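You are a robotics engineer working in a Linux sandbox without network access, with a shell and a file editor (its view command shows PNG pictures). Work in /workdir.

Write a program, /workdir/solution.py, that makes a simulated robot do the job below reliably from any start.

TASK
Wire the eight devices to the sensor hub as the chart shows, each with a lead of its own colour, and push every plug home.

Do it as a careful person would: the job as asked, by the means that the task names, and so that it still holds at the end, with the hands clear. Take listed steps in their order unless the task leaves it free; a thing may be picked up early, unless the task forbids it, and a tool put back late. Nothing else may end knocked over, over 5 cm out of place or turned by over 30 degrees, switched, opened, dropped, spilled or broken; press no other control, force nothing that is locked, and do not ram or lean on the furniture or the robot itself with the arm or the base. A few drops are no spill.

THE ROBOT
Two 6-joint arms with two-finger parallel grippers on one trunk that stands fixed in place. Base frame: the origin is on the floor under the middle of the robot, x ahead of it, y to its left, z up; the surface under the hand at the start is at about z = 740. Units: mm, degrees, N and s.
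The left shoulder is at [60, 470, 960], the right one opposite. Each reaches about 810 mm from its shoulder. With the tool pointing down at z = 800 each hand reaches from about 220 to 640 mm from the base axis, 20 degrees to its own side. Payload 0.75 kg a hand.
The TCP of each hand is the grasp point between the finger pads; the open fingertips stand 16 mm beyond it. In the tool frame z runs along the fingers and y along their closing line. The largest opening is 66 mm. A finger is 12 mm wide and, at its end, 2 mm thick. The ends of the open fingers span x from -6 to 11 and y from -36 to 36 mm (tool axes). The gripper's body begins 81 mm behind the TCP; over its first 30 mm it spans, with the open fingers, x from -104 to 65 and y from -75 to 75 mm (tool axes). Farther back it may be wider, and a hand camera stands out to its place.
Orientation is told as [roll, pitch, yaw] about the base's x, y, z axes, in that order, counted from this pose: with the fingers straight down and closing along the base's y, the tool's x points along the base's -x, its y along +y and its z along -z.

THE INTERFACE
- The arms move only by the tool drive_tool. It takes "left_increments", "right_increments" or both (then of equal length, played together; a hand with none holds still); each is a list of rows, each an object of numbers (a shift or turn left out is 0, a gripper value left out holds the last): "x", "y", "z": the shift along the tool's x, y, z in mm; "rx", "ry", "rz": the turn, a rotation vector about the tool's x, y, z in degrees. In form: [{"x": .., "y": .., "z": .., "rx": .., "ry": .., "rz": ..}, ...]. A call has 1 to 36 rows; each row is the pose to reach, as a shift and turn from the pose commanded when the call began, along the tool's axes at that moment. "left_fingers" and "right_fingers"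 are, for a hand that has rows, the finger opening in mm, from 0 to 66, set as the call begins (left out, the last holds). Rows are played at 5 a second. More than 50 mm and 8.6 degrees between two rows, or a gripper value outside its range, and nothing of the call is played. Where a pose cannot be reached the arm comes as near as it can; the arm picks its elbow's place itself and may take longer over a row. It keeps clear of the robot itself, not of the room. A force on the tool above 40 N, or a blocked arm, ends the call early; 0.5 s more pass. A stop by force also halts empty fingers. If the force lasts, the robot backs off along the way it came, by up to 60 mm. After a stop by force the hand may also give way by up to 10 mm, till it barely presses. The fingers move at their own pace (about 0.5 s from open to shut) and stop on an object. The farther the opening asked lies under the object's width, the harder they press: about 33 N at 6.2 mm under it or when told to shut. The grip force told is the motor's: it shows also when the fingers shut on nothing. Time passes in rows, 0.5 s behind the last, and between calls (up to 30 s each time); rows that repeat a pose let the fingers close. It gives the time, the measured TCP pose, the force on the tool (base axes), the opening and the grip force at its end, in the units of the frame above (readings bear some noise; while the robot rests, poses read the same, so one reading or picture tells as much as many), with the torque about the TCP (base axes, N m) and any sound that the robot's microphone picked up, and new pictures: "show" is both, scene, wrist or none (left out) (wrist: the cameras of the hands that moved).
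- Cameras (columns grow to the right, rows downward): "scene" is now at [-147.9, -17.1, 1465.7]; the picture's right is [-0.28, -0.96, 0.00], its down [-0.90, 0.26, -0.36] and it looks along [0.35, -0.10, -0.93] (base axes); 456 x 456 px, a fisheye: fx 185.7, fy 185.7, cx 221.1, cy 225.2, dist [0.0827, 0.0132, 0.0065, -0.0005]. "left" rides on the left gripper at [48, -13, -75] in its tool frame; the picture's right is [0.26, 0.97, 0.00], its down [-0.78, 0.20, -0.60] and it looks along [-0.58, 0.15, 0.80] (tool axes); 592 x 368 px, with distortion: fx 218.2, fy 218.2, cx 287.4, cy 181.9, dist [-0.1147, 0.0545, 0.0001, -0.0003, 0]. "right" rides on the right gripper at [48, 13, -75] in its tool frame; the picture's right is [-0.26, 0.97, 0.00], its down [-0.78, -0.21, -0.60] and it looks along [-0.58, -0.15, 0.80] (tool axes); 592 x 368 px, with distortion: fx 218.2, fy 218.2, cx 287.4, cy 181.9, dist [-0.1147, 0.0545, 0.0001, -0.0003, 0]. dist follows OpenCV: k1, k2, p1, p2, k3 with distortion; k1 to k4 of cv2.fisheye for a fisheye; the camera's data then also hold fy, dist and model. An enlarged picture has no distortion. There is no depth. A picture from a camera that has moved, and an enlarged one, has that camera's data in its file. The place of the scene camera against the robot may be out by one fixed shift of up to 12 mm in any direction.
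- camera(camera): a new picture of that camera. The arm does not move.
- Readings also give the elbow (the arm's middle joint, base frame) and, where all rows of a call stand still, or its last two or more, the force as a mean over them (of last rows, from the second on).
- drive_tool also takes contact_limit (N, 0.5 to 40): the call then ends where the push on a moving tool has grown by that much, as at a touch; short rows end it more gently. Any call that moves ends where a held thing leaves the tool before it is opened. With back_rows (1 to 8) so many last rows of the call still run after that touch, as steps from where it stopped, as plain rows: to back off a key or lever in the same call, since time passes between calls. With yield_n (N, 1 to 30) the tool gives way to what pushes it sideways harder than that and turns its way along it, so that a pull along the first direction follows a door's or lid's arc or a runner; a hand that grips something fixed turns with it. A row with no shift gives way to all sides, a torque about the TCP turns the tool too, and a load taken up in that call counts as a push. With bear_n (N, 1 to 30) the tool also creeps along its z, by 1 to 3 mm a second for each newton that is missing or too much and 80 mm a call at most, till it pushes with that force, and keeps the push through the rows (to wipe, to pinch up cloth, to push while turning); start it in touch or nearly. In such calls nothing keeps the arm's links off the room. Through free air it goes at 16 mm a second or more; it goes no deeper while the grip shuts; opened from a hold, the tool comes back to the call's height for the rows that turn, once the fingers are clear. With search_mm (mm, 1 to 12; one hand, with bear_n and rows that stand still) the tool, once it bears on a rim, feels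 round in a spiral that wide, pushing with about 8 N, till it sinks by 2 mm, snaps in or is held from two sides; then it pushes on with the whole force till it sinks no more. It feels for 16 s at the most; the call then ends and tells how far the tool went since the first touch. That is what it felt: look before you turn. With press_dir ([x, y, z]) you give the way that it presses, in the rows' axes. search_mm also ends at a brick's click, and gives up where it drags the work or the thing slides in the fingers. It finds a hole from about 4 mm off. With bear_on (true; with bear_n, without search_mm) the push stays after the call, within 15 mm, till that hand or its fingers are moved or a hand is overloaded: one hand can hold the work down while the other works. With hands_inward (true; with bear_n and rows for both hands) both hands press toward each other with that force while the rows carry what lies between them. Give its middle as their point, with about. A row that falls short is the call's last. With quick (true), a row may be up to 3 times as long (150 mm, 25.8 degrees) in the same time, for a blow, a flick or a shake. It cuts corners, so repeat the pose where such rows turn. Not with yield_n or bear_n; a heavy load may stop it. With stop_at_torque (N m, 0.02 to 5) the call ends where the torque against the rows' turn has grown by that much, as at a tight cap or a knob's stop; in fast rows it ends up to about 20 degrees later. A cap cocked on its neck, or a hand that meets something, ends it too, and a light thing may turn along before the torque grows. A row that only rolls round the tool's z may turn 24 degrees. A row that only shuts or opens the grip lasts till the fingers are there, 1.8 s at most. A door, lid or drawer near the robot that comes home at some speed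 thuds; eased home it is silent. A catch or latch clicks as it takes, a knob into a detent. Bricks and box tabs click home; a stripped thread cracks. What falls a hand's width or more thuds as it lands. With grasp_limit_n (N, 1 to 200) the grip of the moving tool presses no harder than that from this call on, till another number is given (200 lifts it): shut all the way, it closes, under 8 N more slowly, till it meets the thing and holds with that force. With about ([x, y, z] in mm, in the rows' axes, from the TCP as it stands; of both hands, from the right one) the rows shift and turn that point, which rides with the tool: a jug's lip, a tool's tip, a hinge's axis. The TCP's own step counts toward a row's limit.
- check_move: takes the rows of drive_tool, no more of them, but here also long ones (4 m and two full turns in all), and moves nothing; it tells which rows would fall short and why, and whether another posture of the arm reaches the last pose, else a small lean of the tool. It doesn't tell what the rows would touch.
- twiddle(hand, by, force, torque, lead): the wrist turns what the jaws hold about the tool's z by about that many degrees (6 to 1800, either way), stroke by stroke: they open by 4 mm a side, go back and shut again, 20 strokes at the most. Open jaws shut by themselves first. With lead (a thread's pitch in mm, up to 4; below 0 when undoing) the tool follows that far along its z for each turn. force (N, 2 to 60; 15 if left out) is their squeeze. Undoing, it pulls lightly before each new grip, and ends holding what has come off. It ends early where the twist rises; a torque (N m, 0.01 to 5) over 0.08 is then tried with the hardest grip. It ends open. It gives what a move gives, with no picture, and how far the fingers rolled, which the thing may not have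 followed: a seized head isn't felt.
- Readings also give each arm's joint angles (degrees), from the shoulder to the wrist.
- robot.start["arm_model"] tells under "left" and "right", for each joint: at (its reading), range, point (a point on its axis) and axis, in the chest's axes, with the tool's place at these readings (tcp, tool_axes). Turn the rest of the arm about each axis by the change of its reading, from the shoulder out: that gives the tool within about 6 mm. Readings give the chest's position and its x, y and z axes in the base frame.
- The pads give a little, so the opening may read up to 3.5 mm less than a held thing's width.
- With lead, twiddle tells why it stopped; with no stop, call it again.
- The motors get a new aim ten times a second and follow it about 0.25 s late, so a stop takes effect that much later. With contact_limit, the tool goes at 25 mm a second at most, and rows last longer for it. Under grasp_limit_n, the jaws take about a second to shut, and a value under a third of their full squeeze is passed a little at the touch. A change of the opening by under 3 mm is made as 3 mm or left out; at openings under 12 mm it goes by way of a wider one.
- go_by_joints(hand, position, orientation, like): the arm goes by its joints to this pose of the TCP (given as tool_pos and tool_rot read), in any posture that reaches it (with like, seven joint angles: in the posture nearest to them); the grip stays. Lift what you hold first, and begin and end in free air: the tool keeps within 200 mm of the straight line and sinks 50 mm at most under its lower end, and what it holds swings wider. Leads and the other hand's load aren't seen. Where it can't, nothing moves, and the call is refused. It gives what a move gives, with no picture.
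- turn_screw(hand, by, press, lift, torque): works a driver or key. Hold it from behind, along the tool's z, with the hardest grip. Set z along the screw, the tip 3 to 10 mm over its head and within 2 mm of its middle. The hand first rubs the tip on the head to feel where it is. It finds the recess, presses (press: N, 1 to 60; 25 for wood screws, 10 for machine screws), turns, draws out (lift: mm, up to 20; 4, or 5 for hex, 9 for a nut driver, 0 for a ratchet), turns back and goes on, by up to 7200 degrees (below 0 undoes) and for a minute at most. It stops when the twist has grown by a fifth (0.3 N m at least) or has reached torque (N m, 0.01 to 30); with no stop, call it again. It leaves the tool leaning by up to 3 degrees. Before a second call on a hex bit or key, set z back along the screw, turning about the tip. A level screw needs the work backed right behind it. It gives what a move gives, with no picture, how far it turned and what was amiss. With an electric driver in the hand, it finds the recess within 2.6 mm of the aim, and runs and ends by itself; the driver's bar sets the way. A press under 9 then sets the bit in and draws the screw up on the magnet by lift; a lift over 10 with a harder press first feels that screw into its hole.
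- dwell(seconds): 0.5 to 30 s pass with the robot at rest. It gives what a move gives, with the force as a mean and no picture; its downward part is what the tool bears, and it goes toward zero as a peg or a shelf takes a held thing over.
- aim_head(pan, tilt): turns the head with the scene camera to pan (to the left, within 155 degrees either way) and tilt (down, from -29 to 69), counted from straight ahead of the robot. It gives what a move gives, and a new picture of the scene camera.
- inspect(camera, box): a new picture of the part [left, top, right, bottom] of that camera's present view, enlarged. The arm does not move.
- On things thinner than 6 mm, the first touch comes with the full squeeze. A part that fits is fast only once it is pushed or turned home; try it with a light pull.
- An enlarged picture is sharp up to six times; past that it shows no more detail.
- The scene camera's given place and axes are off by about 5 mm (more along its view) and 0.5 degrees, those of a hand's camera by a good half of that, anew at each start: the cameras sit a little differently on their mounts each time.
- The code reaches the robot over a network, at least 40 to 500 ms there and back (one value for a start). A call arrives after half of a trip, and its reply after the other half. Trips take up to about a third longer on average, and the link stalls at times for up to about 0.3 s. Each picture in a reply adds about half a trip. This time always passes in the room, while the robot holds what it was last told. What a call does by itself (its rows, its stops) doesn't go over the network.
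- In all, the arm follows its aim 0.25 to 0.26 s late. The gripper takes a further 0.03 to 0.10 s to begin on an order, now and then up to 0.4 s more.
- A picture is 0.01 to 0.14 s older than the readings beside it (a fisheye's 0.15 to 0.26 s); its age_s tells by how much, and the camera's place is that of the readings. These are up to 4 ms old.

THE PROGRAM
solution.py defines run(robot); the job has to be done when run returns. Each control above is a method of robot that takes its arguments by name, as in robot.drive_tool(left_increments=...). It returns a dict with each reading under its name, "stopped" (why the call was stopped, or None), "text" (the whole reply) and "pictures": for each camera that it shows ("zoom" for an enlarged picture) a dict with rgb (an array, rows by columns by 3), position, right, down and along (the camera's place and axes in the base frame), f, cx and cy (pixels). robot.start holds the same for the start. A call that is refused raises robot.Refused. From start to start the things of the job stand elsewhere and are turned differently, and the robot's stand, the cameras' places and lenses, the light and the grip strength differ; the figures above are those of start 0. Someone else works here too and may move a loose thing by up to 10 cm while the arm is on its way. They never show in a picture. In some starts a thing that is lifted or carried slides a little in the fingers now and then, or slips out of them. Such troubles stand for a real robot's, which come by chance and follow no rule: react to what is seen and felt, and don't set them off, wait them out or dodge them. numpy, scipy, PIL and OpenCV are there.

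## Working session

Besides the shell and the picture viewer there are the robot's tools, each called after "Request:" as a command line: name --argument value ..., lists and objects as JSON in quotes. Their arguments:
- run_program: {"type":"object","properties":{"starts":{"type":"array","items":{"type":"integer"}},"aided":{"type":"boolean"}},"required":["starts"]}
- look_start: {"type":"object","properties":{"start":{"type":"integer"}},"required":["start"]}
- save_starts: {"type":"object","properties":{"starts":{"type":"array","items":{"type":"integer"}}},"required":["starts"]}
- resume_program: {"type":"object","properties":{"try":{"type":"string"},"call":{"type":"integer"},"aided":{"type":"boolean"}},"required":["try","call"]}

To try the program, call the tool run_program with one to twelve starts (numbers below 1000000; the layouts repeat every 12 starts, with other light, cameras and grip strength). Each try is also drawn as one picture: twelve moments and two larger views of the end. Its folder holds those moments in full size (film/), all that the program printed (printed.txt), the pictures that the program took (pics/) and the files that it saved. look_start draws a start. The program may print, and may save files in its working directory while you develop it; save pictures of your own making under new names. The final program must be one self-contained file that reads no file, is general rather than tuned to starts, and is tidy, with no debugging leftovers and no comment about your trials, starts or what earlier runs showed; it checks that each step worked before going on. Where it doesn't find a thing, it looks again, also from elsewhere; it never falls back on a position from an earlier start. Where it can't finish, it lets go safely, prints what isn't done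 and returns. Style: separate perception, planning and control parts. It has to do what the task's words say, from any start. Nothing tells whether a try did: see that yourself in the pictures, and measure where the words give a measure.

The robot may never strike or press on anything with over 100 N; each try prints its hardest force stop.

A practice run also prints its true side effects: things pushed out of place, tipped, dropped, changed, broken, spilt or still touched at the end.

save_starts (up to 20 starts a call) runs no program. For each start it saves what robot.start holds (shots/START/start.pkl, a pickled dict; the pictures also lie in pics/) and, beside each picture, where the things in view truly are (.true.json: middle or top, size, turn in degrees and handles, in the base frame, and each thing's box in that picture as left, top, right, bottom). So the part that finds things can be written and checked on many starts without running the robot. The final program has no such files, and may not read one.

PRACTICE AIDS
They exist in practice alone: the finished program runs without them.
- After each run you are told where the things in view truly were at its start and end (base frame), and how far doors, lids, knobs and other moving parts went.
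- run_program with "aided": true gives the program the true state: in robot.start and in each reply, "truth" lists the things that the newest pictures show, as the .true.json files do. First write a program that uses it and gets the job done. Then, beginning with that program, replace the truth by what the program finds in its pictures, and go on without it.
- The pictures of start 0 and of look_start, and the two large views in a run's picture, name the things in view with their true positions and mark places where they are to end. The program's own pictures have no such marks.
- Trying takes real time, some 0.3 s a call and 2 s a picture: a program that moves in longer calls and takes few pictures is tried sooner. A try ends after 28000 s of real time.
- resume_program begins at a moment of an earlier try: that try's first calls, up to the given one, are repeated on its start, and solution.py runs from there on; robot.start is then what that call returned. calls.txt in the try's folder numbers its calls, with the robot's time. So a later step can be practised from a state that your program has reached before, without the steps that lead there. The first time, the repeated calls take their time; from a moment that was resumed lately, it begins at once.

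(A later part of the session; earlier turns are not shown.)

```bash
cd /workdir; cat src/25_leads.py src/28_close.py
```

```text
# ======================================================================================
# Perception: the leads on the table
# ======================================================================================

@dataclass(eq=False)
class Plug:
    """A plug's middle and the unit vector towards its tip."""
    centre: np.ndarray
    axis: np.ndarray
    score: float = 1.0
    socket: float = None

    @classmethod
    def seated(cls, y):
        return cls(socket_point(y) + (SEAT_DEPTH - PLUG_HALF) * X, X, socket=y)

    @property
    def heading(self):
        return float(heading_of(self.axis))

    @property
    def frame(self):
        """Its place and heading as a pose on the table."""
        return pose(self.centre * (1, 1, 0), turn(self.heading * Z))

    def at(self, along):
        return self.centre + np.multiply.outer(along, self.axis)

    def moved(self, frame):
        return Plug(apply(frame, self.centre), frame[:3, :3] @ self.axis, self.score)


@dataclass(eq=False)
class Lead:
    """Two plugs, the cable's course between them if known, and how far they may have moved since they were seen."""
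    colour: str
    plugs: list
    link: Link = None
    cable: np.ndarray = None
    roam: float = 8.0
    failures: int = 0
    shifts: int = 0

    def loose(self):
        return [plug for plug in self.plugs if plug.socket is None]

    def seated(self):
        return [plug for plug in self.plugs if plug.socket is not None]

    def course(self, plug):
        """The cable's course from this plug on, as far as it is known."""
        if self.cable is None:
            return plug.at(-PLUG_HALF - Trail.STRIDE * np.arange(1, 8))
        first, last = np.linalg.norm(self.cable[[0, -1]] - plug.at(-PLUG_HALF), axis=1)
        return self.cable if first < last else self.cable[::-1]


def plug_radius(along):
    return np.interp(along, *PLUG_OUTLINE.T, left=CABLE_RADIUS, right=0.0)


class TableMap:
    """The table in front of the rack as seen from above."""
    STEP = 1.5
    RIDGE_ANGLES = 18
    HIDDEN_BEFORE_X = -318.0

    def __init__(self, views):
        self.grid = Grid.level(-165, 0, 195, 530, self.STEP, PLUG_RADIUS)
        fine = Grid(self.grid.point(-0.25, -0.25), self.grid.down / 2, self.grid.right / 2, 2 * np.array(self.grid.shape))
        image, seen = mosaic(views, fine)
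        self.image = cv2.resize(image, self.grid.shape[::-1], interpolation=cv2.INTER_AREA)
        self.seen = seen[::2, ::2] & (self.grid.points()[..., 0] > self.HIDDEN_BEFORE_X)
        self.eye = views[0].eye
        self.light = np.log(self.image.max(2) + 12.0).astype(np.float32)
        self.light[~seen[::2, ::2]] = np.median(self.light[self.seen])
        layers = self._layers()
        self.things = self._things(layers)
        self.ridges = self._ridges(layers)
        self.plugs = self._plugs()
        self.empty_sockets = {point[1] for view in views for point, _ in find_holes(view, 2)}

    def _kernel_axes(self, heading, size):
        x, y = -np.mgrid[-size:size + 1, -size:size + 1] * self.STEP
        cos, sin = direction(heading)[:2]
        return x * cos + y * sin, y * cos - x * sin

    def _layers(self):
        """For each colour, how much each place stands out from the table in it (0 to 1)."""
        table = cv2.morphologyEx(cv2.medianBlur(self.light, 5), cv2.MORPH_OPEN, np.ones((17, 17), np.uint8))
        table = cv2.blur(table, (17, 17))
        yellow = np.clip((yellowness(self.image) - 0.2) / 0.3, 0, 1)
        return {'yellow': yellow, 'grey': np.clip((self.light - table - 0.08) / 0.3, 0, 1) * (1 - yellow)}

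    def _things(self, layers):
        """The points of the map, short of the rail, at which something other than the table shows."""
        points = self.grid.points()
        labels, _ = ndimage.label((sum(layers.values()) > 0.7) & self.seen & (points[..., 0] < -14), np.ones((3, 3)))
        return points[(labels > 0) & (np.bincount(labels.ravel())[labels] > 8)]

    def _ridges(self, layers):
        """For each colour and direction, how much each place looks like a piece of cable (0 to 1)."""
        ridges = {colour: [] for colour in layers}
        for heading in np.arange(self.RIDGE_ANGLES) * 180 / self.RIDGE_ANGLES:
            along, across = self._kernel_axes(heading, 7)
            middle, *sides = (np.exp(-(along / 5.5) ** 2 - ((across - t) / 1.2) ** 2) for t in (0, -4.5, 4.5))
            for colour, layer in layers.items():
                core, left, right = (cv2.filter2D(layer, -1, k / k.sum()) for k in (middle, *sides))
                ridges[colour].append(core - 0.45 * np.minimum(left, right) - 0.25 * np.maximum(left, right))
        return {colour: np.clip(np.array(stack) / 0.75, 0, 1) for colour, stack in ridges.items()}

    def _plugs(self):
        """Whatever looks like a loose plug, by colour. A doubtful one is listed both ways round."""
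        light = self.light - self.light.mean()
        headings, scores = np.arange(0, 360, 10), []
        for heading in headings:
            along, across = self._kernel_axes(heading, 29)
            inside = np.clip((plug_radius(along) - np.abs(across)) / self.STEP + 0.5, 0, 1) * (along < PLUG_HALF)
            weight = (np.abs(across) < 13) * (np.abs(along + 3) < 37) * np.where((along > 6.5) & (inside > 0), 0.6, 1.0)
            shape = inside - (inside * weight).sum() / weight.sum()
            spread = cv2.filter2D(light ** 2, -1, weight) - cv2.filter2D(light, -1, weight) ** 2 / weight.sum()
            norm = np.sqrt((shape ** 2 * weight).sum() * (np.maximum(spread, 0) + weight.sum() * 0.05 ** 2))
            scores.append(cv2.filter2D(light, -1, shape * weight) / norm)
        scores = np.array(scores)
        tops = (scores == ndimage.maximum_filter(scores, (7, 11, 11), mode=('wrap', 'nearest', 'nearest'))) & (scores > 0.45)
        found = {colour: [] for colour in self.ridges}
        for k, i, j in sorted(zip(*np.nonzero(tops)), key=lambda index: -scores[index]):
            before, top, after = scores[[k - 1, k, (k + 1) % len(headings)], i, j]
            heading = headings[k] + 5 * (after - before) / (2 * top - before - after + 1e-9)
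            plug = Plug(self.grid.point(i, j), direction(heading), float(top))
            body = self.cells(plug.at(np.arange(-14, 5, 2.0)))
            if plug.at(np.array([-20, 20]))[:, 0].max() < -5 and self.seen[body].all():
                fan = heading + np.arange(-24, 25, 6)
                tails = plug.at(-PLUG_HALF) - np.multiply.outer([6, 12, 18, 24], direction(fan))
                names = [colour_name(colour) for colour in self.image[body]]
                for colour in found:
                    if names.count(colour) >= 3:
                        doubt = 0.35 * self.lack_of_cable(colour, tails, fan).min(1).mean() + 0.1 * (names.count(colour) < 5)
                        found[colour].append(replace(plug, score=plug.score - doubt))
        return {colour: sorted((plug for plug in plugs if plug.score > 0.45), key=lambda plug: -plug.score)[:14]
                for colour, plugs in found.items()}

    def cells(self, points):
        return tuple(np.clip(np.round(v).astype(int), 0, n - 1) for v, n in zip(self.grid.pixel(points), self.grid.shape))

    def lack_of_cable(self, colour, points, headings):
        """0 where a cable of this colour runs through the point along the heading, 1 where none does."""
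        cells = self.cells(points)
        layer = np.round(np.asarray(headings) * self.RIDGE_ANGLES / 180).astype(int) % self.RIDGE_ANGLES
        return np.where(self.seen[cells], (1 - self.ridges[colour][(layer, *cells)]) ** 2, 0.2)

    def at_height(self, points, z=PLUG_RADIUS):
        """Slides points along their lines of sight to a height; by default to where they show on the map."""
        sight = points - self.eye
        return self.eye + sight * ((z - self.eye[2]) / sight[..., 2])[..., None]


class Trail:
    """The likely courses of a cable from a plug to about its middle, found by a beam search."""
    STRIDE, WIDTH, LEEWAY = 4.0, 400, 10
    BENDS = np.array([0, -4, 4, -9, 9, -16, 16, -26, 26.0])

    def __init__(self, table, plug, colour):
        start, behind = table.at_height(plug.at(np.array([-PLUG_HALF, -PLUG_HALF - 5])))
        heading = heading_of(behind - start)
        places = start + np.outer([0, -1.5, 1.5, -3, 3], direction(heading + 90))
        headings, turning, costs = np.full(5, heading), np.zeros(5), np.zeros(5)
        self.half = int((CABLE_LENGTH / 2 + (0 if plug.socket is None else 30)) / self.STRIDE)
        self.history, ends, self.end_index = [], [], []
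        for count in range(self.half + self.LEEWAY):
            parents = np.repeat(np.arange(len(places)), len(self.BENDS))
            bends = np.tile(self.BENDS, len(places))
            headings = headings[parents] + bends
            places = places[parents] + self.STRIDE * direction(headings)
            costs = (costs[parents] + table.lack_of_cable(colour, places, headings)
                     + (bends / 35) ** 2 + ((bends - turning[parents]) / 30) ** 2)
            order = np.argsort(costs)
            cells = np.round(places[:, :2] / 3) @ (1e5, 1e2) + np.round(headings % 360 / 12)
            keep = order[np.sort(np.unique(cells[order], return_index=True)[1])[:self.WIDTH]]
            places, headings, turning, costs = places[keep], headings[keep], bends[keep], costs[keep]
            self.history.append((places, parents[keep]))
            surplus = np.full(len(keep), (count + 1 - self.half) * self.STRIDE / 14)
            state = np.c_[places[:, :2] / 3, direction(headings)[:, :2] * 4, np.sqrt(costs), surplus]
            if count + 1 == self.half:
                self.middle = state
            if count + self.LEEWAY >= self.half:
                ends.append(state)
                self.end_index += [(count, k) for k in range(len(keep))]
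        self.ends = cKDTree(np.vstack(ends))

    def _course(self, count, index):
        course = []
        for places, parents in self.history[count::-1]:
            course.append(places[index])
            index = parents[index]
        return np.array(course[::-1])

    def join(self, other):
        """Cost and course of the best cable from this plug to the other's."""
        gaps, partners = other.ends.query(self.middle * (1, 1, -1, -1, 0, 0), distance_upper_bound=8.0)
        costs = gaps ** 2 + self.middle[:, 4] ** 2
        best = costs.argmin()
        if not np.isfinite(costs[best]):
            return np.inf, None
        return costs[best], np.vstack([self._course(self.half - 1, best), other._course(*other.end_index[partners[best]])[::-1]])


def overlapping(first, second):
    along = np.linspace(-14, 14, 8)
    return np.linalg.norm(first.at(along)[:, None] - second.at(along), axis=2).min() < 7


def count_near(points, point):
    return sum(np.linalg.norm((other - point)[:2]) < 8 for other in points)


def cheapest_disjoint(choices, clash):
    """One (cost, plugs, ...) from each list such that no two plugs clash and the sum of costs is least."""
    partial = [(0.0, (), ())]
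    for options in choices:
        partial = sorted(((cost + option[0], used + option[1], chosen + (option,))
                          for cost, used, chosen in partial for option in options
                          if not any((a, b) in clash for a in used for b in option[1])),
                         key=lambda entry: entry[0])[:300]
    return partial[0][2] if partial else ()


class LeadFinder:
    """Tells which plugs on a map of the table belong to which lead of one colour."""
    WORST_CABLE, UNSEEN = 30.0, 15.0

    def __init__(self, table, colour, phantoms=()):
        """Phantoms are places at which a close look found no plug."""
        self.table, self.colour = table, colour
        self.plugs = [replace(plug, score=plug.score - 0.08 * count_near(phantoms, plug.centre)) for plug in table.plugs[colour]]
        self.plugs = [plug for plug in self.plugs if plug.score > 0.45]
        self.trails = {plug: Trail(table, plug, colour) for plug in self.plugs}
        self.clash = {(a, b) for a in self.plugs for b in self.plugs if overlapping(a, b)}
        self.cables = {}

    def _cable(self, first, second):
        if (first, second) not in self.cables:
            if first not in self.trails:
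                self.trails[first] = Trail(self.table, first, self.colour)
            cost, course = self.trails[first].join(self.trails[second])
            self.cables[first, second] = (cost, course) if cost < self.WORST_CABLE else (self.WORST_CABLE, None)
        return self.cables[first, second]

    def _pairs(self):
        return [pair for pair in itertools.combinations(self.plugs, 2) if pair not in self.clash]

    @staticmethod
    def _doubt(plug):
        return 35 * max(0.82 - plug.score, 0)

    def discover(self, count):
        """So many leads, of which nothing is known yet; the two plugs of an unused lead lie close."""
        options = []
        for pair in self._pairs():
            cost, course = self._cable(*pair)
            apart = np.linalg.norm(pair[0].centre - pair[1].centre)
            if course is not None:
                options.append((cost + sum(map(self._doubt, pair)) + min(apart, 200) / 30, pair, course))
        chosen = cheapest_disjoint([options] * count, self.clash)
        return [Lead(self.colour, list(pair), cable=course) for _, pair, course in chosen]

    def _options(self, lead):
        def moved(old, new):
            shift = np.linalg.norm(new.centre - old.centre) + 25 * np.linalg.norm(new.axis - old.axis)
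            return self._doubt(new) + 5 * math.log1p(shift / lead.roam)

        options, loose = [], lead.loose()
        if len(loose) == 2:
            for pair in self._pairs():
                cost, course = self._cable(*pair)
                for order in (pair, pair[::-1]):
                    options.append((cost + sum(map(moved, loose, order)), order, order, course))
            for plug, k in itertools.product(self.plugs, (0, 1)):
                order = (plug, None) if k == 0 else (None, plug)
                options.append((self.WORST_CABLE + moved(loose[k], plug) + self.UNSEEN, (plug,), order, None))
        else:
            for plug in self.plugs:
                cost, course = self._cable(lead.seated()[0], plug)
                options.append((cost + moved(loose[0], plug), (plug,), (plug,), course))
        options = sorted(options, key=lambda option: option[0])[:25]
        return options + [(self.WORST_CABLE + self.UNSEEN * len(loose), (), (None,) * len(loose), None)]

    def update(self, leads):
        """Gives known leads the plugs that fit the cables' courses and their last places best."""
        chosen = cheapest_disjoint([self._options(lead) for lead in leads], self.clash)
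        for lead, (_, _, found, course) in zip(leads, chosen):
            for old, new in zip(lead.loose(), found):
                old.score = 0.0 if new is None else new.score
                if new is not None:
                    old.centre, old.axis = new.centre, new.axis
            lead.cable = course
            if None not in found:
                lead.roam = Lead.roam


class Clutter:
    """Where cables and other plugs are around a plug that is to be taken.

    What the loose plugs and their cables do not account for hangs from the sockets, at a
    height that one picture does not tell; so it counts at each height that it may have.
    """

    def __init__(self, table, leads, target):
        def covered(plug, course):
            along = np.arange(-PLUG_HALF, PLUG_HALF, 1.5)
            gaps, nearest = cKDTree(plug.at(along)).query(table.things)
            return (gaps < plug_radius(along)[nearest] + 4) | (cKDTree(course).query(table.things)[0] < 5.5)

        own, lying = np.zeros((2, len(table.things)), bool)
        for lead in leads:
            for plug in (plug for plug in lead.loose() if plug.score):
                lying |= covered(plug, lead.course(plug)[:56])
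                if plug is target:
                    own = covered(plug, lead.course(plug)[:40])
        hanging = table.things[~lying]
        hanging = hanging[cKDTree(hanging).query_ball_point(hanging, 5.0, return_length=True) > 9]
        lowest, highest = np.interp(hanging[:, 0], (-150, -30), (3, 34)), np.interp(hanging[:, 0], (-260, -90), (16, 46))
        hanging = np.vstack([table.at_height(hanging, z) for z in np.linspace(lowest, highest, 3)])
        self.points = np.vstack([hanging, table.things[lying & ~own]])
        self.weights = np.where(np.arange(len(self.points)) < len(hanging), 1.0, 0.5)
        self.plan = cKDTree(self.points[:, :2])
        self.seated = [plug for lead in leads for plug in lead.seated()]
        bodies = [plug.at(np.arange(-PLUG_HALF, PLUG_HALF, 4)) + across * Y for plug in self.seated for across in (-5, 5)]
        self.roof = cKDTree(np.vstack([hanging, *bodies])[:, :2])

    def around(self, point, reach):
        """The points within reach of a place, and how bad it is to catch each."""
        near = self.plan.query_ball_point(point[:2], reach)
        return self.points[near], self.weights[near]

    def clearance(self, points):
        return self.plan.query(points[..., :2])[0]

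    def covers(self, points):
        """Whether a seated plug or a hanging cable is above each of these points."""
        return self.roof.query(points[..., :2])[0] < 9


# ======================================================================================
# Perception: a plug or a socket at close range
# ======================================================================================

def bilinear(image, pixels):
    pixels = np.asarray(pixels, np.float32)
    values = cv2.remap(image, pixels.reshape(len(pixels), -1, 2), None, cv2.INTER_LINEAR)
    return values.reshape(pixels.shape[:-1] + image.shape[2:])


class Edges:
    """How strong an edge runs across a given direction anywhere in a picture, from 0 to 1."""

    def __init__(self, view, blur):
        image = cv2.GaussianBlur(np.log(view.rgb + np.float32(10)), (0, 0), blur)
        dv, du = (blur * slope for slope in np.gradient(image, axis=(0, 1)))
        self.tensor = np.dstack([(du * du).mean(2), 2 * (du * dv).mean(2), (dv * dv).mean(2)])

    def across(self, pixels, normals):
        """For pixels of shape (points, trials, 2) and one normal for each point."""
        weights = np.c_[normals[:, 0] ** 2, normals.prod(1), normals[:, 1] ** 2]
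        slope = np.sqrt(np.maximum((bilinear(self.tensor, pixels) * weights[:, None]).sum(-1), 0))
        return slope / (slope + 0.04)


class PlugContour:
    """The rims and flanks that a plug shows to a camera above and behind it."""
    RIMS = ((27.6, 4.5), (17.3, 7.5), (6.4, 7.3), (-16.4, 4.9), (-27.5, 3.0))
    FLANKS = ((22.5, 26.5), (8.0, 16.0), (-13.0, 5.0), (-26.5, -21.0))

    @classmethod
    def curves(cls, plug, eye):
        offset = eye - plug.centre
        offset = offset - plug.axis * (offset @ plug.axis)
        up = unit(offset)
        side = np.cross(plug.axis, up)

        def surface(along, radius, angle):
            return plug.at(along) + np.reshape(radius, (-1, 1)) * (np.outer(np.cos(angle), up) + np.outer(np.sin(angle), side))

        curves = [surface(along, radius, np.linspace(-1.15, 1.15, 16)) for along, radius in cls.RIMS]
        for ends, sign in itertools.product(cls.FLANKS, (-1, 1)):
            along = np.linspace(*ends, 8)
            radius = plug_radius(along)
            curves.append(surface(along, radius, sign * np.arccos(radius / np.linalg.norm(offset))))
        return curves

    @classmethod
    def project(cls, plug, view):
        """Pixels along the contour and the normals there."""
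        curves = [view.project(curve) for curve in cls.curves(plug, view.eye)]
        tangents = unit(np.vstack([np.gradient(curve, axis=0) for curve in curves]))
        return np.vstack(curves), tangents[:, ::-1] * (1, -1)


def nearest_edges(edges, pixels, normals, reach):
    """The offset of the best edge along each normal, and its strength."""
    offsets = np.linspace(-reach, reach, 41)
    strength = edges.across(pixels[:, None] + offsets[:, None] * normals[:, None], normals)
    tops = np.pad((strength[:, 1:-1] >= strength[:, :-2]) & (strength[:, 1:-1] > strength[:, 2:]), ((0, 0), (1, 1)))
    best = (strength * tops * np.exp(-(offsets / reach) ** 2)).argmax(1)
    index = np.arange(len(pixels))
    return offsets[best], (strength * tops)[index, best]


def fit_plug(view, guess, up, spread):
    """Fits a plug's contour to an enlarged picture.

    The spread tells how far the guess may be out: along the plug, sideways and in the
    direction up (mm), then in yaw and pitch (degrees). The score is the share of the
    contour that was found, less a little for straying from the guess.
    """
    side = unit(np.cross(up, guess.axis))
    frame = np.array([guess.axis, side, np.cross(guess.axis, side)])
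    spread = np.array(spread, float)
    scale = view.focal[0] / np.linalg.norm(guess.centre - view.eye)

    def varied(values):
        return Plug(guess.centre + values[:3] @ frame, unit(np.r_[1, np.tan(np.radians(values[3:]))] @ frame))

    def settle(values):
        for window in (1.2, 0.8, 0.5, 0.35):
            pixels, normals = PlugContour.project(varied(values), view)
            offsets, strength = nearest_edges(fine, pixels, normals, window * scale)
            targets = pixels + offsets[:, None] * normals

            def errors(trial):
                return ((PlugContour.project(varied(trial), view)[0] - targets) * normals).sum(1) / scale

            slopes = np.array([errors(values + 0.1 * d) - errors(values) for d in np.eye(5)]).T / 0.1
            misses, step = errors(values), np.zeros(5)
            for _ in range(6):
                weights = strength / (1 + ((misses + slopes @ step) / (0.3 * window)) ** 2) / 0.3 ** 2
                normal = slopes.T @ (slopes * weights[:, None]) + np.diag(spread ** -2)
                step = -np.linalg.solve(normal, slopes.T @ (weights * misses) + values / spread ** 2)
            values = values + step
        pixels, normals = PlugContour.project(varied(values), view)
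        offsets, strength = nearest_edges(fine, pixels, normals, 0.5 * scale)
        share = np.mean(np.minimum(strength / 0.3, 1) * np.exp(-(offsets / (0.3 * scale)) ** 2))
        return replace(varied(values), score=float(share - 0.004 * ((values / spread) ** 2).sum()))

    coarse, fine = Edges(view, 0.35 * scale), Edges(view, max(0.11 * scale, 1.0))
    shifts = np.array(list(itertools.product(*(np.arange(-n, n + 1) / 2 for n in np.round(3.5 * spread[:2])))))
    starts = []
    for angles in itertools.product(*(np.arange(-2 * s // 3 + 1, 2 * s // 3 + 1) * 3.0 for s in spread[3:])):
        values = np.r_[0, 0, 0, angles]
        pixels, normals = PlugContour.project(varied(values), view)
        slopes = np.array([PlugContour.project(varied(values + d), view)[0] - pixels for d in np.eye(5)[:2]])
        scores = coarse.across(pixels[:, None] + np.einsum('sk,kpc->psc', shifts, slopes), normals).mean(0)
        starts.append((scores.max(), np.r_[shifts[scores.argmax()], 0, angles]))
    starts.sort(key=lambda start: -start[0])
    return max((settle(values) for _, values in starts[:3]), key=lambda plug: plug.score)


def looks_like(view, plug, colour):
    """Whether a lying plug's body has this colour and is brighter than the table beside it."""
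    body, *sides = (bilinear(view.rgb, view.project(plug.at(np.arange(-24.0, 4)) + offset))
                    for offset in (2 * Z, 13 * direction(plug.heading + 90), 13 * direction(plug.heading - 90)))
    names = [colour_name(sample) for sample in body]
    return names.count(colour) > len(names) / 3 and np.median(body.max(1)) > 1.15 * min(np.median(s.max(1)) for s in sides)


def find_hole(view, y, plug):
    """Sideways and upward offset of a socket's hole from where it is expected, or None.

    The held plug may hide a part of it.
    """
    step, reach = 0.15, 4.5
    size, shift = int((reach + HOLE_RADIUS) / step) + 2, int(reach / step)
    grid = Grid.upright(y, SOCKET_Z, size * step, size * step, step)
    points = grid.points()
    image = cv2.GaussianBlur(np.log(view.sample(points)[0].max(2) + np.float32(10)), (0, 0), 1.3)
    sight = unit(points - view.eye)
    hidden = np.zeros(grid.shape, bool)
    for along in np.arange(5.0, PLUG_HALF - 1, 2.0):
        hidden |= np.linalg.norm(np.cross(sight, plug.at(along) - view.eye), axis=2) < plug_radius(along)
    slopes = np.array(np.gradient(image)) * ~hidden
    votes, angles = 0.0, np.radians(np.arange(0, 360, 6))
    for outward in np.c_[np.cos(angles), np.sin(angles)]:
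        slope = np.tensordot(outward, slopes, 1)
        centre = size + outward[::-1] * HOLE_RADIUS / step
        votes += cv2.getRectSubPix((np.maximum(slope, 0) / (np.abs(slope) + 0.05)).astype(np.float32),
                                   (2 * shift + 1,) * 2, tuple(centre)) / len(angles)
    i, j, score = peak(votes)
    return (grid.point(i + size - shift, j + size - shift) - socket_point(y))[1:] if score > 0.18 else None
```

```bash
cd /workdir; cat src/30_plan.py
```

```text
# ======================================================================================
# Planning
# ======================================================================================

OPENING = 22.0
HAND_POINTS = np.array([
    *((across * (6.5 + 0.33 * t), side * (OPENING / 2 + out * (2 + 0.3 * t)), 16 - t)
      for t in range(0, 71, 5) for across in (-1, -0.5, 0, 0.5, 1) for side in (-1, 1) for out in (0, 1)),
    *itertools.product((-35, 0, 35), np.linspace(-75, 75, 11), (-111, -96, -81)),
    *itertools.product(np.linspace(-104, 65, 25), (-21, 0, 21), (-111, -81))])


def backed(tool, distance):
    """The pose so far back along the fingers."""
    return shifted(tool, -distance * tool[:3, 2])


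def lean_for(held):
    """How far the fingers lean when a held plug, given in the tool frame, is level."""
    return math.degrees(math.atan2(held.axis[2], -held.axis[0]))


def holding(held, tip, roll, pitch=0.0):
    """The tool's pose at which a held plug points into the rack with its tip at this point."""
    rotation = tool_rotation(0, lean_for(held) + pitch, roll)
    return pose(tip - rotation @ held.at(PLUG_HALF), rotation)


@dataclass
class Grip:
    """Which arm takes a plug, at which spot of the plug's frame, and how its fingers lean and roll.

    A plug that lies under something is drawn back so far before it is lifted.
    """
    arm: object
    spot: np.ndarray
    draw: float
    lean: float
    roll: float
    socket_roll: float = 0.0
    hazard: float = 0.0
    cost: float = 0.0

    @property
    def overhang(self):
        """How far the plug's middle is from the fingers."""
        return np.linalg.norm(self.spot[:2, 3])

    def held(self):
        """Where a plug that is taken by its middle will sit in the tool frame."""
        lean = math.radians(self.lean)
        rotation = tool_rotation(0, self.lean)
        height = 16 * math.cos(lean) + 10 * math.sin(lean) + 0.24 * abs(self.roll) - PLUG_RADIUS
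        return Plug(np.array([height * math.tan(lean) + 1.5, 0, -height]) @ rotation, X @ rotation)

    def on(self, plug):
        """The tool's pose for taking this plug from the table."""
        return plug.frame @ self.spot @ holding(self.held(), (PLUG_HALF, 0, PLUG_RADIUS), self.roll)

    def pull(self, plug):
        """The shift that draws this plug out."""
        return -self.draw * (plug.frame @ self.spot)[:3, 0]


@dataclass
class Step:
    """A plug is to be seated in a socket, or else to be laid at a better place."""
    lead: Lead
    plug: Plug
    grip: Grip
    socket: float = None
    place: Plug = None
    lodged: bool = False


def strain(arm, tool, longest):
    """How awkward a pose is: a stretched arm is imprecise and a straight wrist is singular."""
    reach, bend, side, twist = arm.calibration.posture(tool)
    if reach > longest or bend < 7 or bend > 105 or (side < -1 and bend < 20) or abs(twist) > 160:
        return np.inf
    return (max(reach - longest + 50, 0) / 22) ** 2 + (max(17 - bend, 0) / 4) ** 2 + (max(-side, 0) / 3) ** 2


def hits_rack(tool, margin):
    """Whether the hand comes this near to the rack's face or to what stands on top of the devices."""
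    x, y, z = apply(tool, HAND_POINTS).T
    at_device = np.abs(y[:, None] - DEVICE_Y).min(1) < 18 + margin
    return ((x > -margin) & (z < 100 + margin) | at_device & (x > 12 - margin) & (z < 155 + margin)).any()


def hazard(tool, clutter):
    """How likely open fingers at this pose are to catch a cable or to hit a plug or the rack."""
    if hits_rack(tool, 7):
        return np.inf
    hand = apply(tool, HAND_POINTS)
    along = np.linspace(-PLUG_HALF, PLUG_HALF - 1, 19)
    gap = min([(np.linalg.norm(hand[:, None] - plug.at(along), axis=2) - plug_radius(along)).min()
               for plug in clutter.seated if np.linalg.norm(plug.centre - tool[:3, 3]) < 90], default=2)
    points, weights = clutter.around(tool[:3, 3], 50)
    x, y, z = apply(inverse(tool), points).T
    outside = np.maximum(np.abs(x) - 7 - 0.25 * (16 - z), np.abs(y) - OPENING / 2 - 3)
    caught = np.sort(np.clip(1 - outside / 5, 0, 1) * weights)[-4:].sum() / 4
    return np.inf if gap < -1 else 8 * caught + 3 * max(2 - gap, 0)


def assign_links(leads, links):
    """Gives each link the lead of its colour that lies in the same order from left to right."""
    for colour in {link.colour for link in links}:
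        mine = sorted((lead for lead in leads if lead.colour == colour), key=lambda lead: sum(p.centre[1] for p in lead.plugs))
        for lead, link in zip(mine, sorted((link for link in links if link.colour == colour), key=lambda link: link.device)):
            lead.link = link


def open_ends(lead):
    """(plug, socket) for each end of a lead that is still to be seated, such that the cable gets no loop."""
    taken = [plug.socket for plug in lead.seated()]
    sockets = sorted(y for y in (lead.link.device, lead.link.port) if y not in taken)
    plugs = sorted(lead.loose(), key=lambda plug: plug.centre[1])
    if len(plugs) == 2 and lead.cable is not None:
        headings = np.r_[180, heading_of(-plugs[0].axis), heading_of(np.diff(lead.course(plugs[0]), axis=0)), plugs[1].heading, 0]
        if wrap(np.diff(headings)).sum() > 0:
            plugs.reverse()
    return list(zip(plugs, sockets))


def handholds(lead, plug, clutter):
    """(spot, draw) for each place at which a plug can be taken, first its middle, last far along its cable."""
    course = lead.course(plug)
    line = np.vstack([plug.at(np.arange(PLUG_HALF, -PLUG_HALF, -Trail.STRIDE)), course])
    covered = Trail.STRIDE * np.flatnonzero(clutter.covers(line))
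    spots = [(pose(along * X), PLUG_HALF - along) for along in (0, 11, -9, -22)]
    spots += [(inverse(plug.frame) @ pose((*course[k, :2], 0), turn(heading_of(course[k - 2] - course[k + 2]) * Z)),
               2 * PLUG_HALF + Trail.STRIDE * k) for k in (3, 6, 10, 15, 20, 27) if k + 2 < len(course)]
    return [(spot, max(covered[covered < from_tip] + 10, default=0.0)) for spot, from_tip in spots]


def intrusion(y, links):
    """How far a place lies inside the stretch that the cables of these links will hang over, or too near to it."""
    return np.max([0 * y] + [np.minimum(y - min(link.device, link.port), max(link.device, link.port) - y) + 28
                             for link in links], 0)


def in_way(lead, of):
    """Whether a loose plug of the lead lies where another lead's cable will hang."""
    return any(intrusion(plug.centre[1], [of.link]) for plug in lead.loose())


class Planner:
    """Chooses the next step.

    A wired cable hangs over the table, where fingers that reach for a plug would catch it.
    So the inner devices are wired first, and the other leads are laid aside before that.
    """
    PATIENCE, MOST_FAILURES, MOST_SHIFTS = 4, 12, 5
    LANE_WIDTH, LANE_LEEWAY = 43.0, 15.0

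    def __init__(self, arms, leads):
        self.arms, self.leads = arms, leads
        self.setbacks = []

    def queue(self):
        """The unfinished leads in the order in which they are to be wired."""
        def urgency(lead):
            return lead.failures // self.PATIENCE, len(lead.loose())

        queue = sorted((lead for lead in self.leads if lead.loose() and lead.failures < self.MOST_FAILURES),
                       key=lambda lead: (urgency(lead), abs(lead.link.device), abs(lead.link.device - lead.link.port)))
        for k in range(len(queue) - 1):
            first, second = queue[k:k + 2]
            if urgency(first) == urgency(second) and in_way(second, first) and not in_way(first, second):
                queue[k:k + 2] = second, first
        return queue

    def next_step(self, table):
        """What to do next for the first lead of the queue, or None if none of its plugs can be taken."""
        queue = self.queue()
        for lead, plug, y, links in (*self._to_lay_aside(queue, 1), *self._to_lay_aside(queue, -1)):
            if plug.score and lead.shifts < self.MOST_SHIFTS and not queue[0].seated():
                step = self._shift(lead, plug, y, Clutter(table, self.leads, plug), links)
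                if step and (step.place.centre[1] - plug.centre[1]) * np.sign(y) > 9 and step.grip.hazard < 4:
                    return step
        lead = queue[0]
        for plug, socket in sorted(open_ends(lead), key=lambda end: -abs(end[0].centre[1] - end[1])):
            step = plug.score and self._advance(lead, plug, socket, Clutter(table, self.leads, plug))
            if step:
                return step
        return None

    def _to_lay_aside(self, queue, side):
        """(lead, plug, lane, links before it) for each plug on one side that has to make room, the outermost first.

        It lies in the way of those links, or in the lane of a plug that does.
        """
        shifts, last, crowded = [], -np.inf, False
        waiting = [lead for lead in queue[1:] if side * lead.link.device > 0 and not lead.seated() and lead.failures < self.PATIENCE]
        for lead in sorted(waiting, key=lambda lead: abs(lead.link.device)):
            links = [other.link for other in queue[:queue.index(lead)]]
            edge = max(side * y for link in links for y in (link.device, link.port)) + self.LANE_WIDTH
            for plug, _ in sorted(open_ends(lead), key=lambda end: side * end[1]):
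                y, lane = side * plug.centre[1], max(edge, last + self.LANE_WIDTH)
                crowded = intrusion(plug.centre[1], links) > 0 or (crowded and y < lane - self.LANE_LEEWAY)
                last = lane if crowded else max(last, min(y, lane + self.LANE_LEEWAY))
                if crowded:
                    shifts.insert(0, (lead, plug, side * lane, links))
        return shifts

    def _advance(self, lead, plug, socket, clutter):
        """Seats the plug, unless it is safer to fetch it out into the open first."""
        wiring, allowed = self._wiring(lead, plug, socket, clutter), 2.0 + 0.3 * lead.shifts
        if wiring and wiring.grip.hazard < allowed:
            return wiring
        shift = self._shift(lead, plug, lead.link.device, clutter, [])
        return wiring if wiring and (not shift or wiring.grip.hazard < shift.grip.hazard + allowed) else shift

    def _grips(self, plug, spot, draw, leans, clutter):
        """The ways in which a plug can be taken at a spot."""
        for arm, lean, roll in itertools.product(self.arms, leans, (0, -8, 8)):
            grip = Grip(arm, spot, draw, lean, roll)
            tool = grip.on(plug)
            drawn = [shifted(tool, share * grip.pull(plug) + 6 * Z) for share in (0.5, 1) if draw]
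            grip.cost = max(strain(arm, at, 586) for at in [tool] + drawn) + (roll / 6) ** 2 + draw / 40
            if np.isfinite(grip.cost):
                grip.hazard = (hazard(tool, clutter) + sum(hazard(at, clutter) for at in drawn) / 4
                               + 2 * count_near(self.setbacks, (plug.frame @ spot)[:3, 3]))
                grip.cost += grip.hazard
            if np.isfinite(grip.cost):
                yield grip

    def _wiring(self, lead, plug, socket, clutter):
        """The best way for one arm both to take the plug and to seat it, or None."""
        options = []
        for grip in self._grips(plug, *handholds(lead, plug, clutter)[0], (16, 19, 22, 25, 28, 32, 36), clutter):
            for roll in -grip.arm.sign * np.array([0, 8, 16, 23, 29, 35]):
                tool = holding(grip.held(), socket_point(socket) + SEAT_DEPTH * X, roll)
                cost = grip.cost + strain(grip.arm, tool, 570) + (roll / 25) ** 2 + ((grip.lean - 24) / 8) ** 2
                if np.isfinite(cost) and not hits_rack(tool, 2):
                    options.append(replace(grip, socket_roll=roll, cost=cost, hazard=max(grip.hazard, cost - 8)))
        best = min(options, key=lambda grip: grip.cost, default=None)
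        return best and Step(lead, plug, best, socket=socket)

    def _shift(self, lead, plug, y, clutter, links):
        """The best way to take a plug, if need be by its cable, and to lay it at a free place near a lane, or None."""
        grips = [replace(grip, cost=grip.cost + math.sqrt(grip.overhang) / 3 + ((grip.lean - 12) / 16) ** 2)
                 for spot, draw in handholds(lead, plug, clutter) for grip in self._grips(plug, spot, draw, (0, 10, 18, 26, 34), clutter)]
        places = self._places(lead, plug, y, clutter, links)
        options = [(grip.cost + cost + strain(arm, grip.on(place), 586), Step(lead, plug, grip, place=place))
                   for arm in self.arms for grip in sorted((g for g in grips if g.arm is arm), key=lambda g: g.cost)[:4]
                   for cost, place in places if not hits_rack(grip.on(place), 7)]
        return min((option for option in options if np.isfinite(option[0])), key=lambda option: option[0], default=(0, None))[1]

    @staticmethod
    def _places(lead, plug, y, clutter, links):
        """(cost, place) for the freest places near a lane, the best of each strip of the table.

        A cable that is pushed together springs back, so a plug is laid no nearer to its bight than it was.
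        """
        centres = np.moveaxis(np.mgrid[-270:-59:10, -480:481:4, PLUG_RADIUS:PLUG_RADIUS + 1], 0, -1).reshape(-1, 3)
        course = lead.course(plug)
        bight = course[45] if len(course) > 45 else plug.centre - 200 * direction(np.clip(plug.heading, -30, 30))
        axes = direction(np.clip(heading_of(centres - bight), -50, 50))
        gaps = clutter.clearance(centres + np.multiply.outer(np.arange(-28, 21, 8), axes)).min(0)
        slack = np.linalg.norm(plug.centre - bight) - np.linalg.norm(centres - bight, axis=1)
        costs = ((np.maximum(23 - gaps, 0) / 3.5) ** 2 + np.abs(centres[:, 1] - y) / 10 + ((centres[:, 0] + 115) / 55) ** 2
                 + np.maximum(slack, 0) / 12 + 3 * (np.linalg.norm(centres - plug.centre, axis=1) < 15)
                 + np.minimum(intrusion(centres[:, 1], links), 30) / 5)
        for anchor in lead.seated():
            span = np.linalg.norm(centres - PLUG_HALF * axes - anchor.at(-PLUG_HALF), axis=1)
            costs[span > CABLE_LENGTH - 70] = np.inf
        order = np.argsort(costs)
        best = order[np.unique(centres[order, 1] // 64, return_index=True)[1]]
        return [(costs[k], Plug(centres[k], axes[k])) for k in best]


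class HoleSearch:
    """Where a hole may lie, relative to where it seems to be, after tries that missed it."""

    def __init__(self):
        self.offsets = np.moveaxis(np.mgrid[-4:4.1:0.2, -4:4.1:0.2], 0, -1)
        self.belief = (1 + ((self.offsets / (1.3, 1.8)) ** 2).sum(-1)) ** -2

    def missed(self, offset):
        self.belief *= 1 - 0.85 * np.exp(-((self.offsets - offset) ** 2).sum(-1) ** 2)

    def best(self):
        chance = ndimage.gaussian_filter(self.belief, 3.5)
        return self.offsets[np.unravel_index(chance.argmax(), chance.shape)]
```

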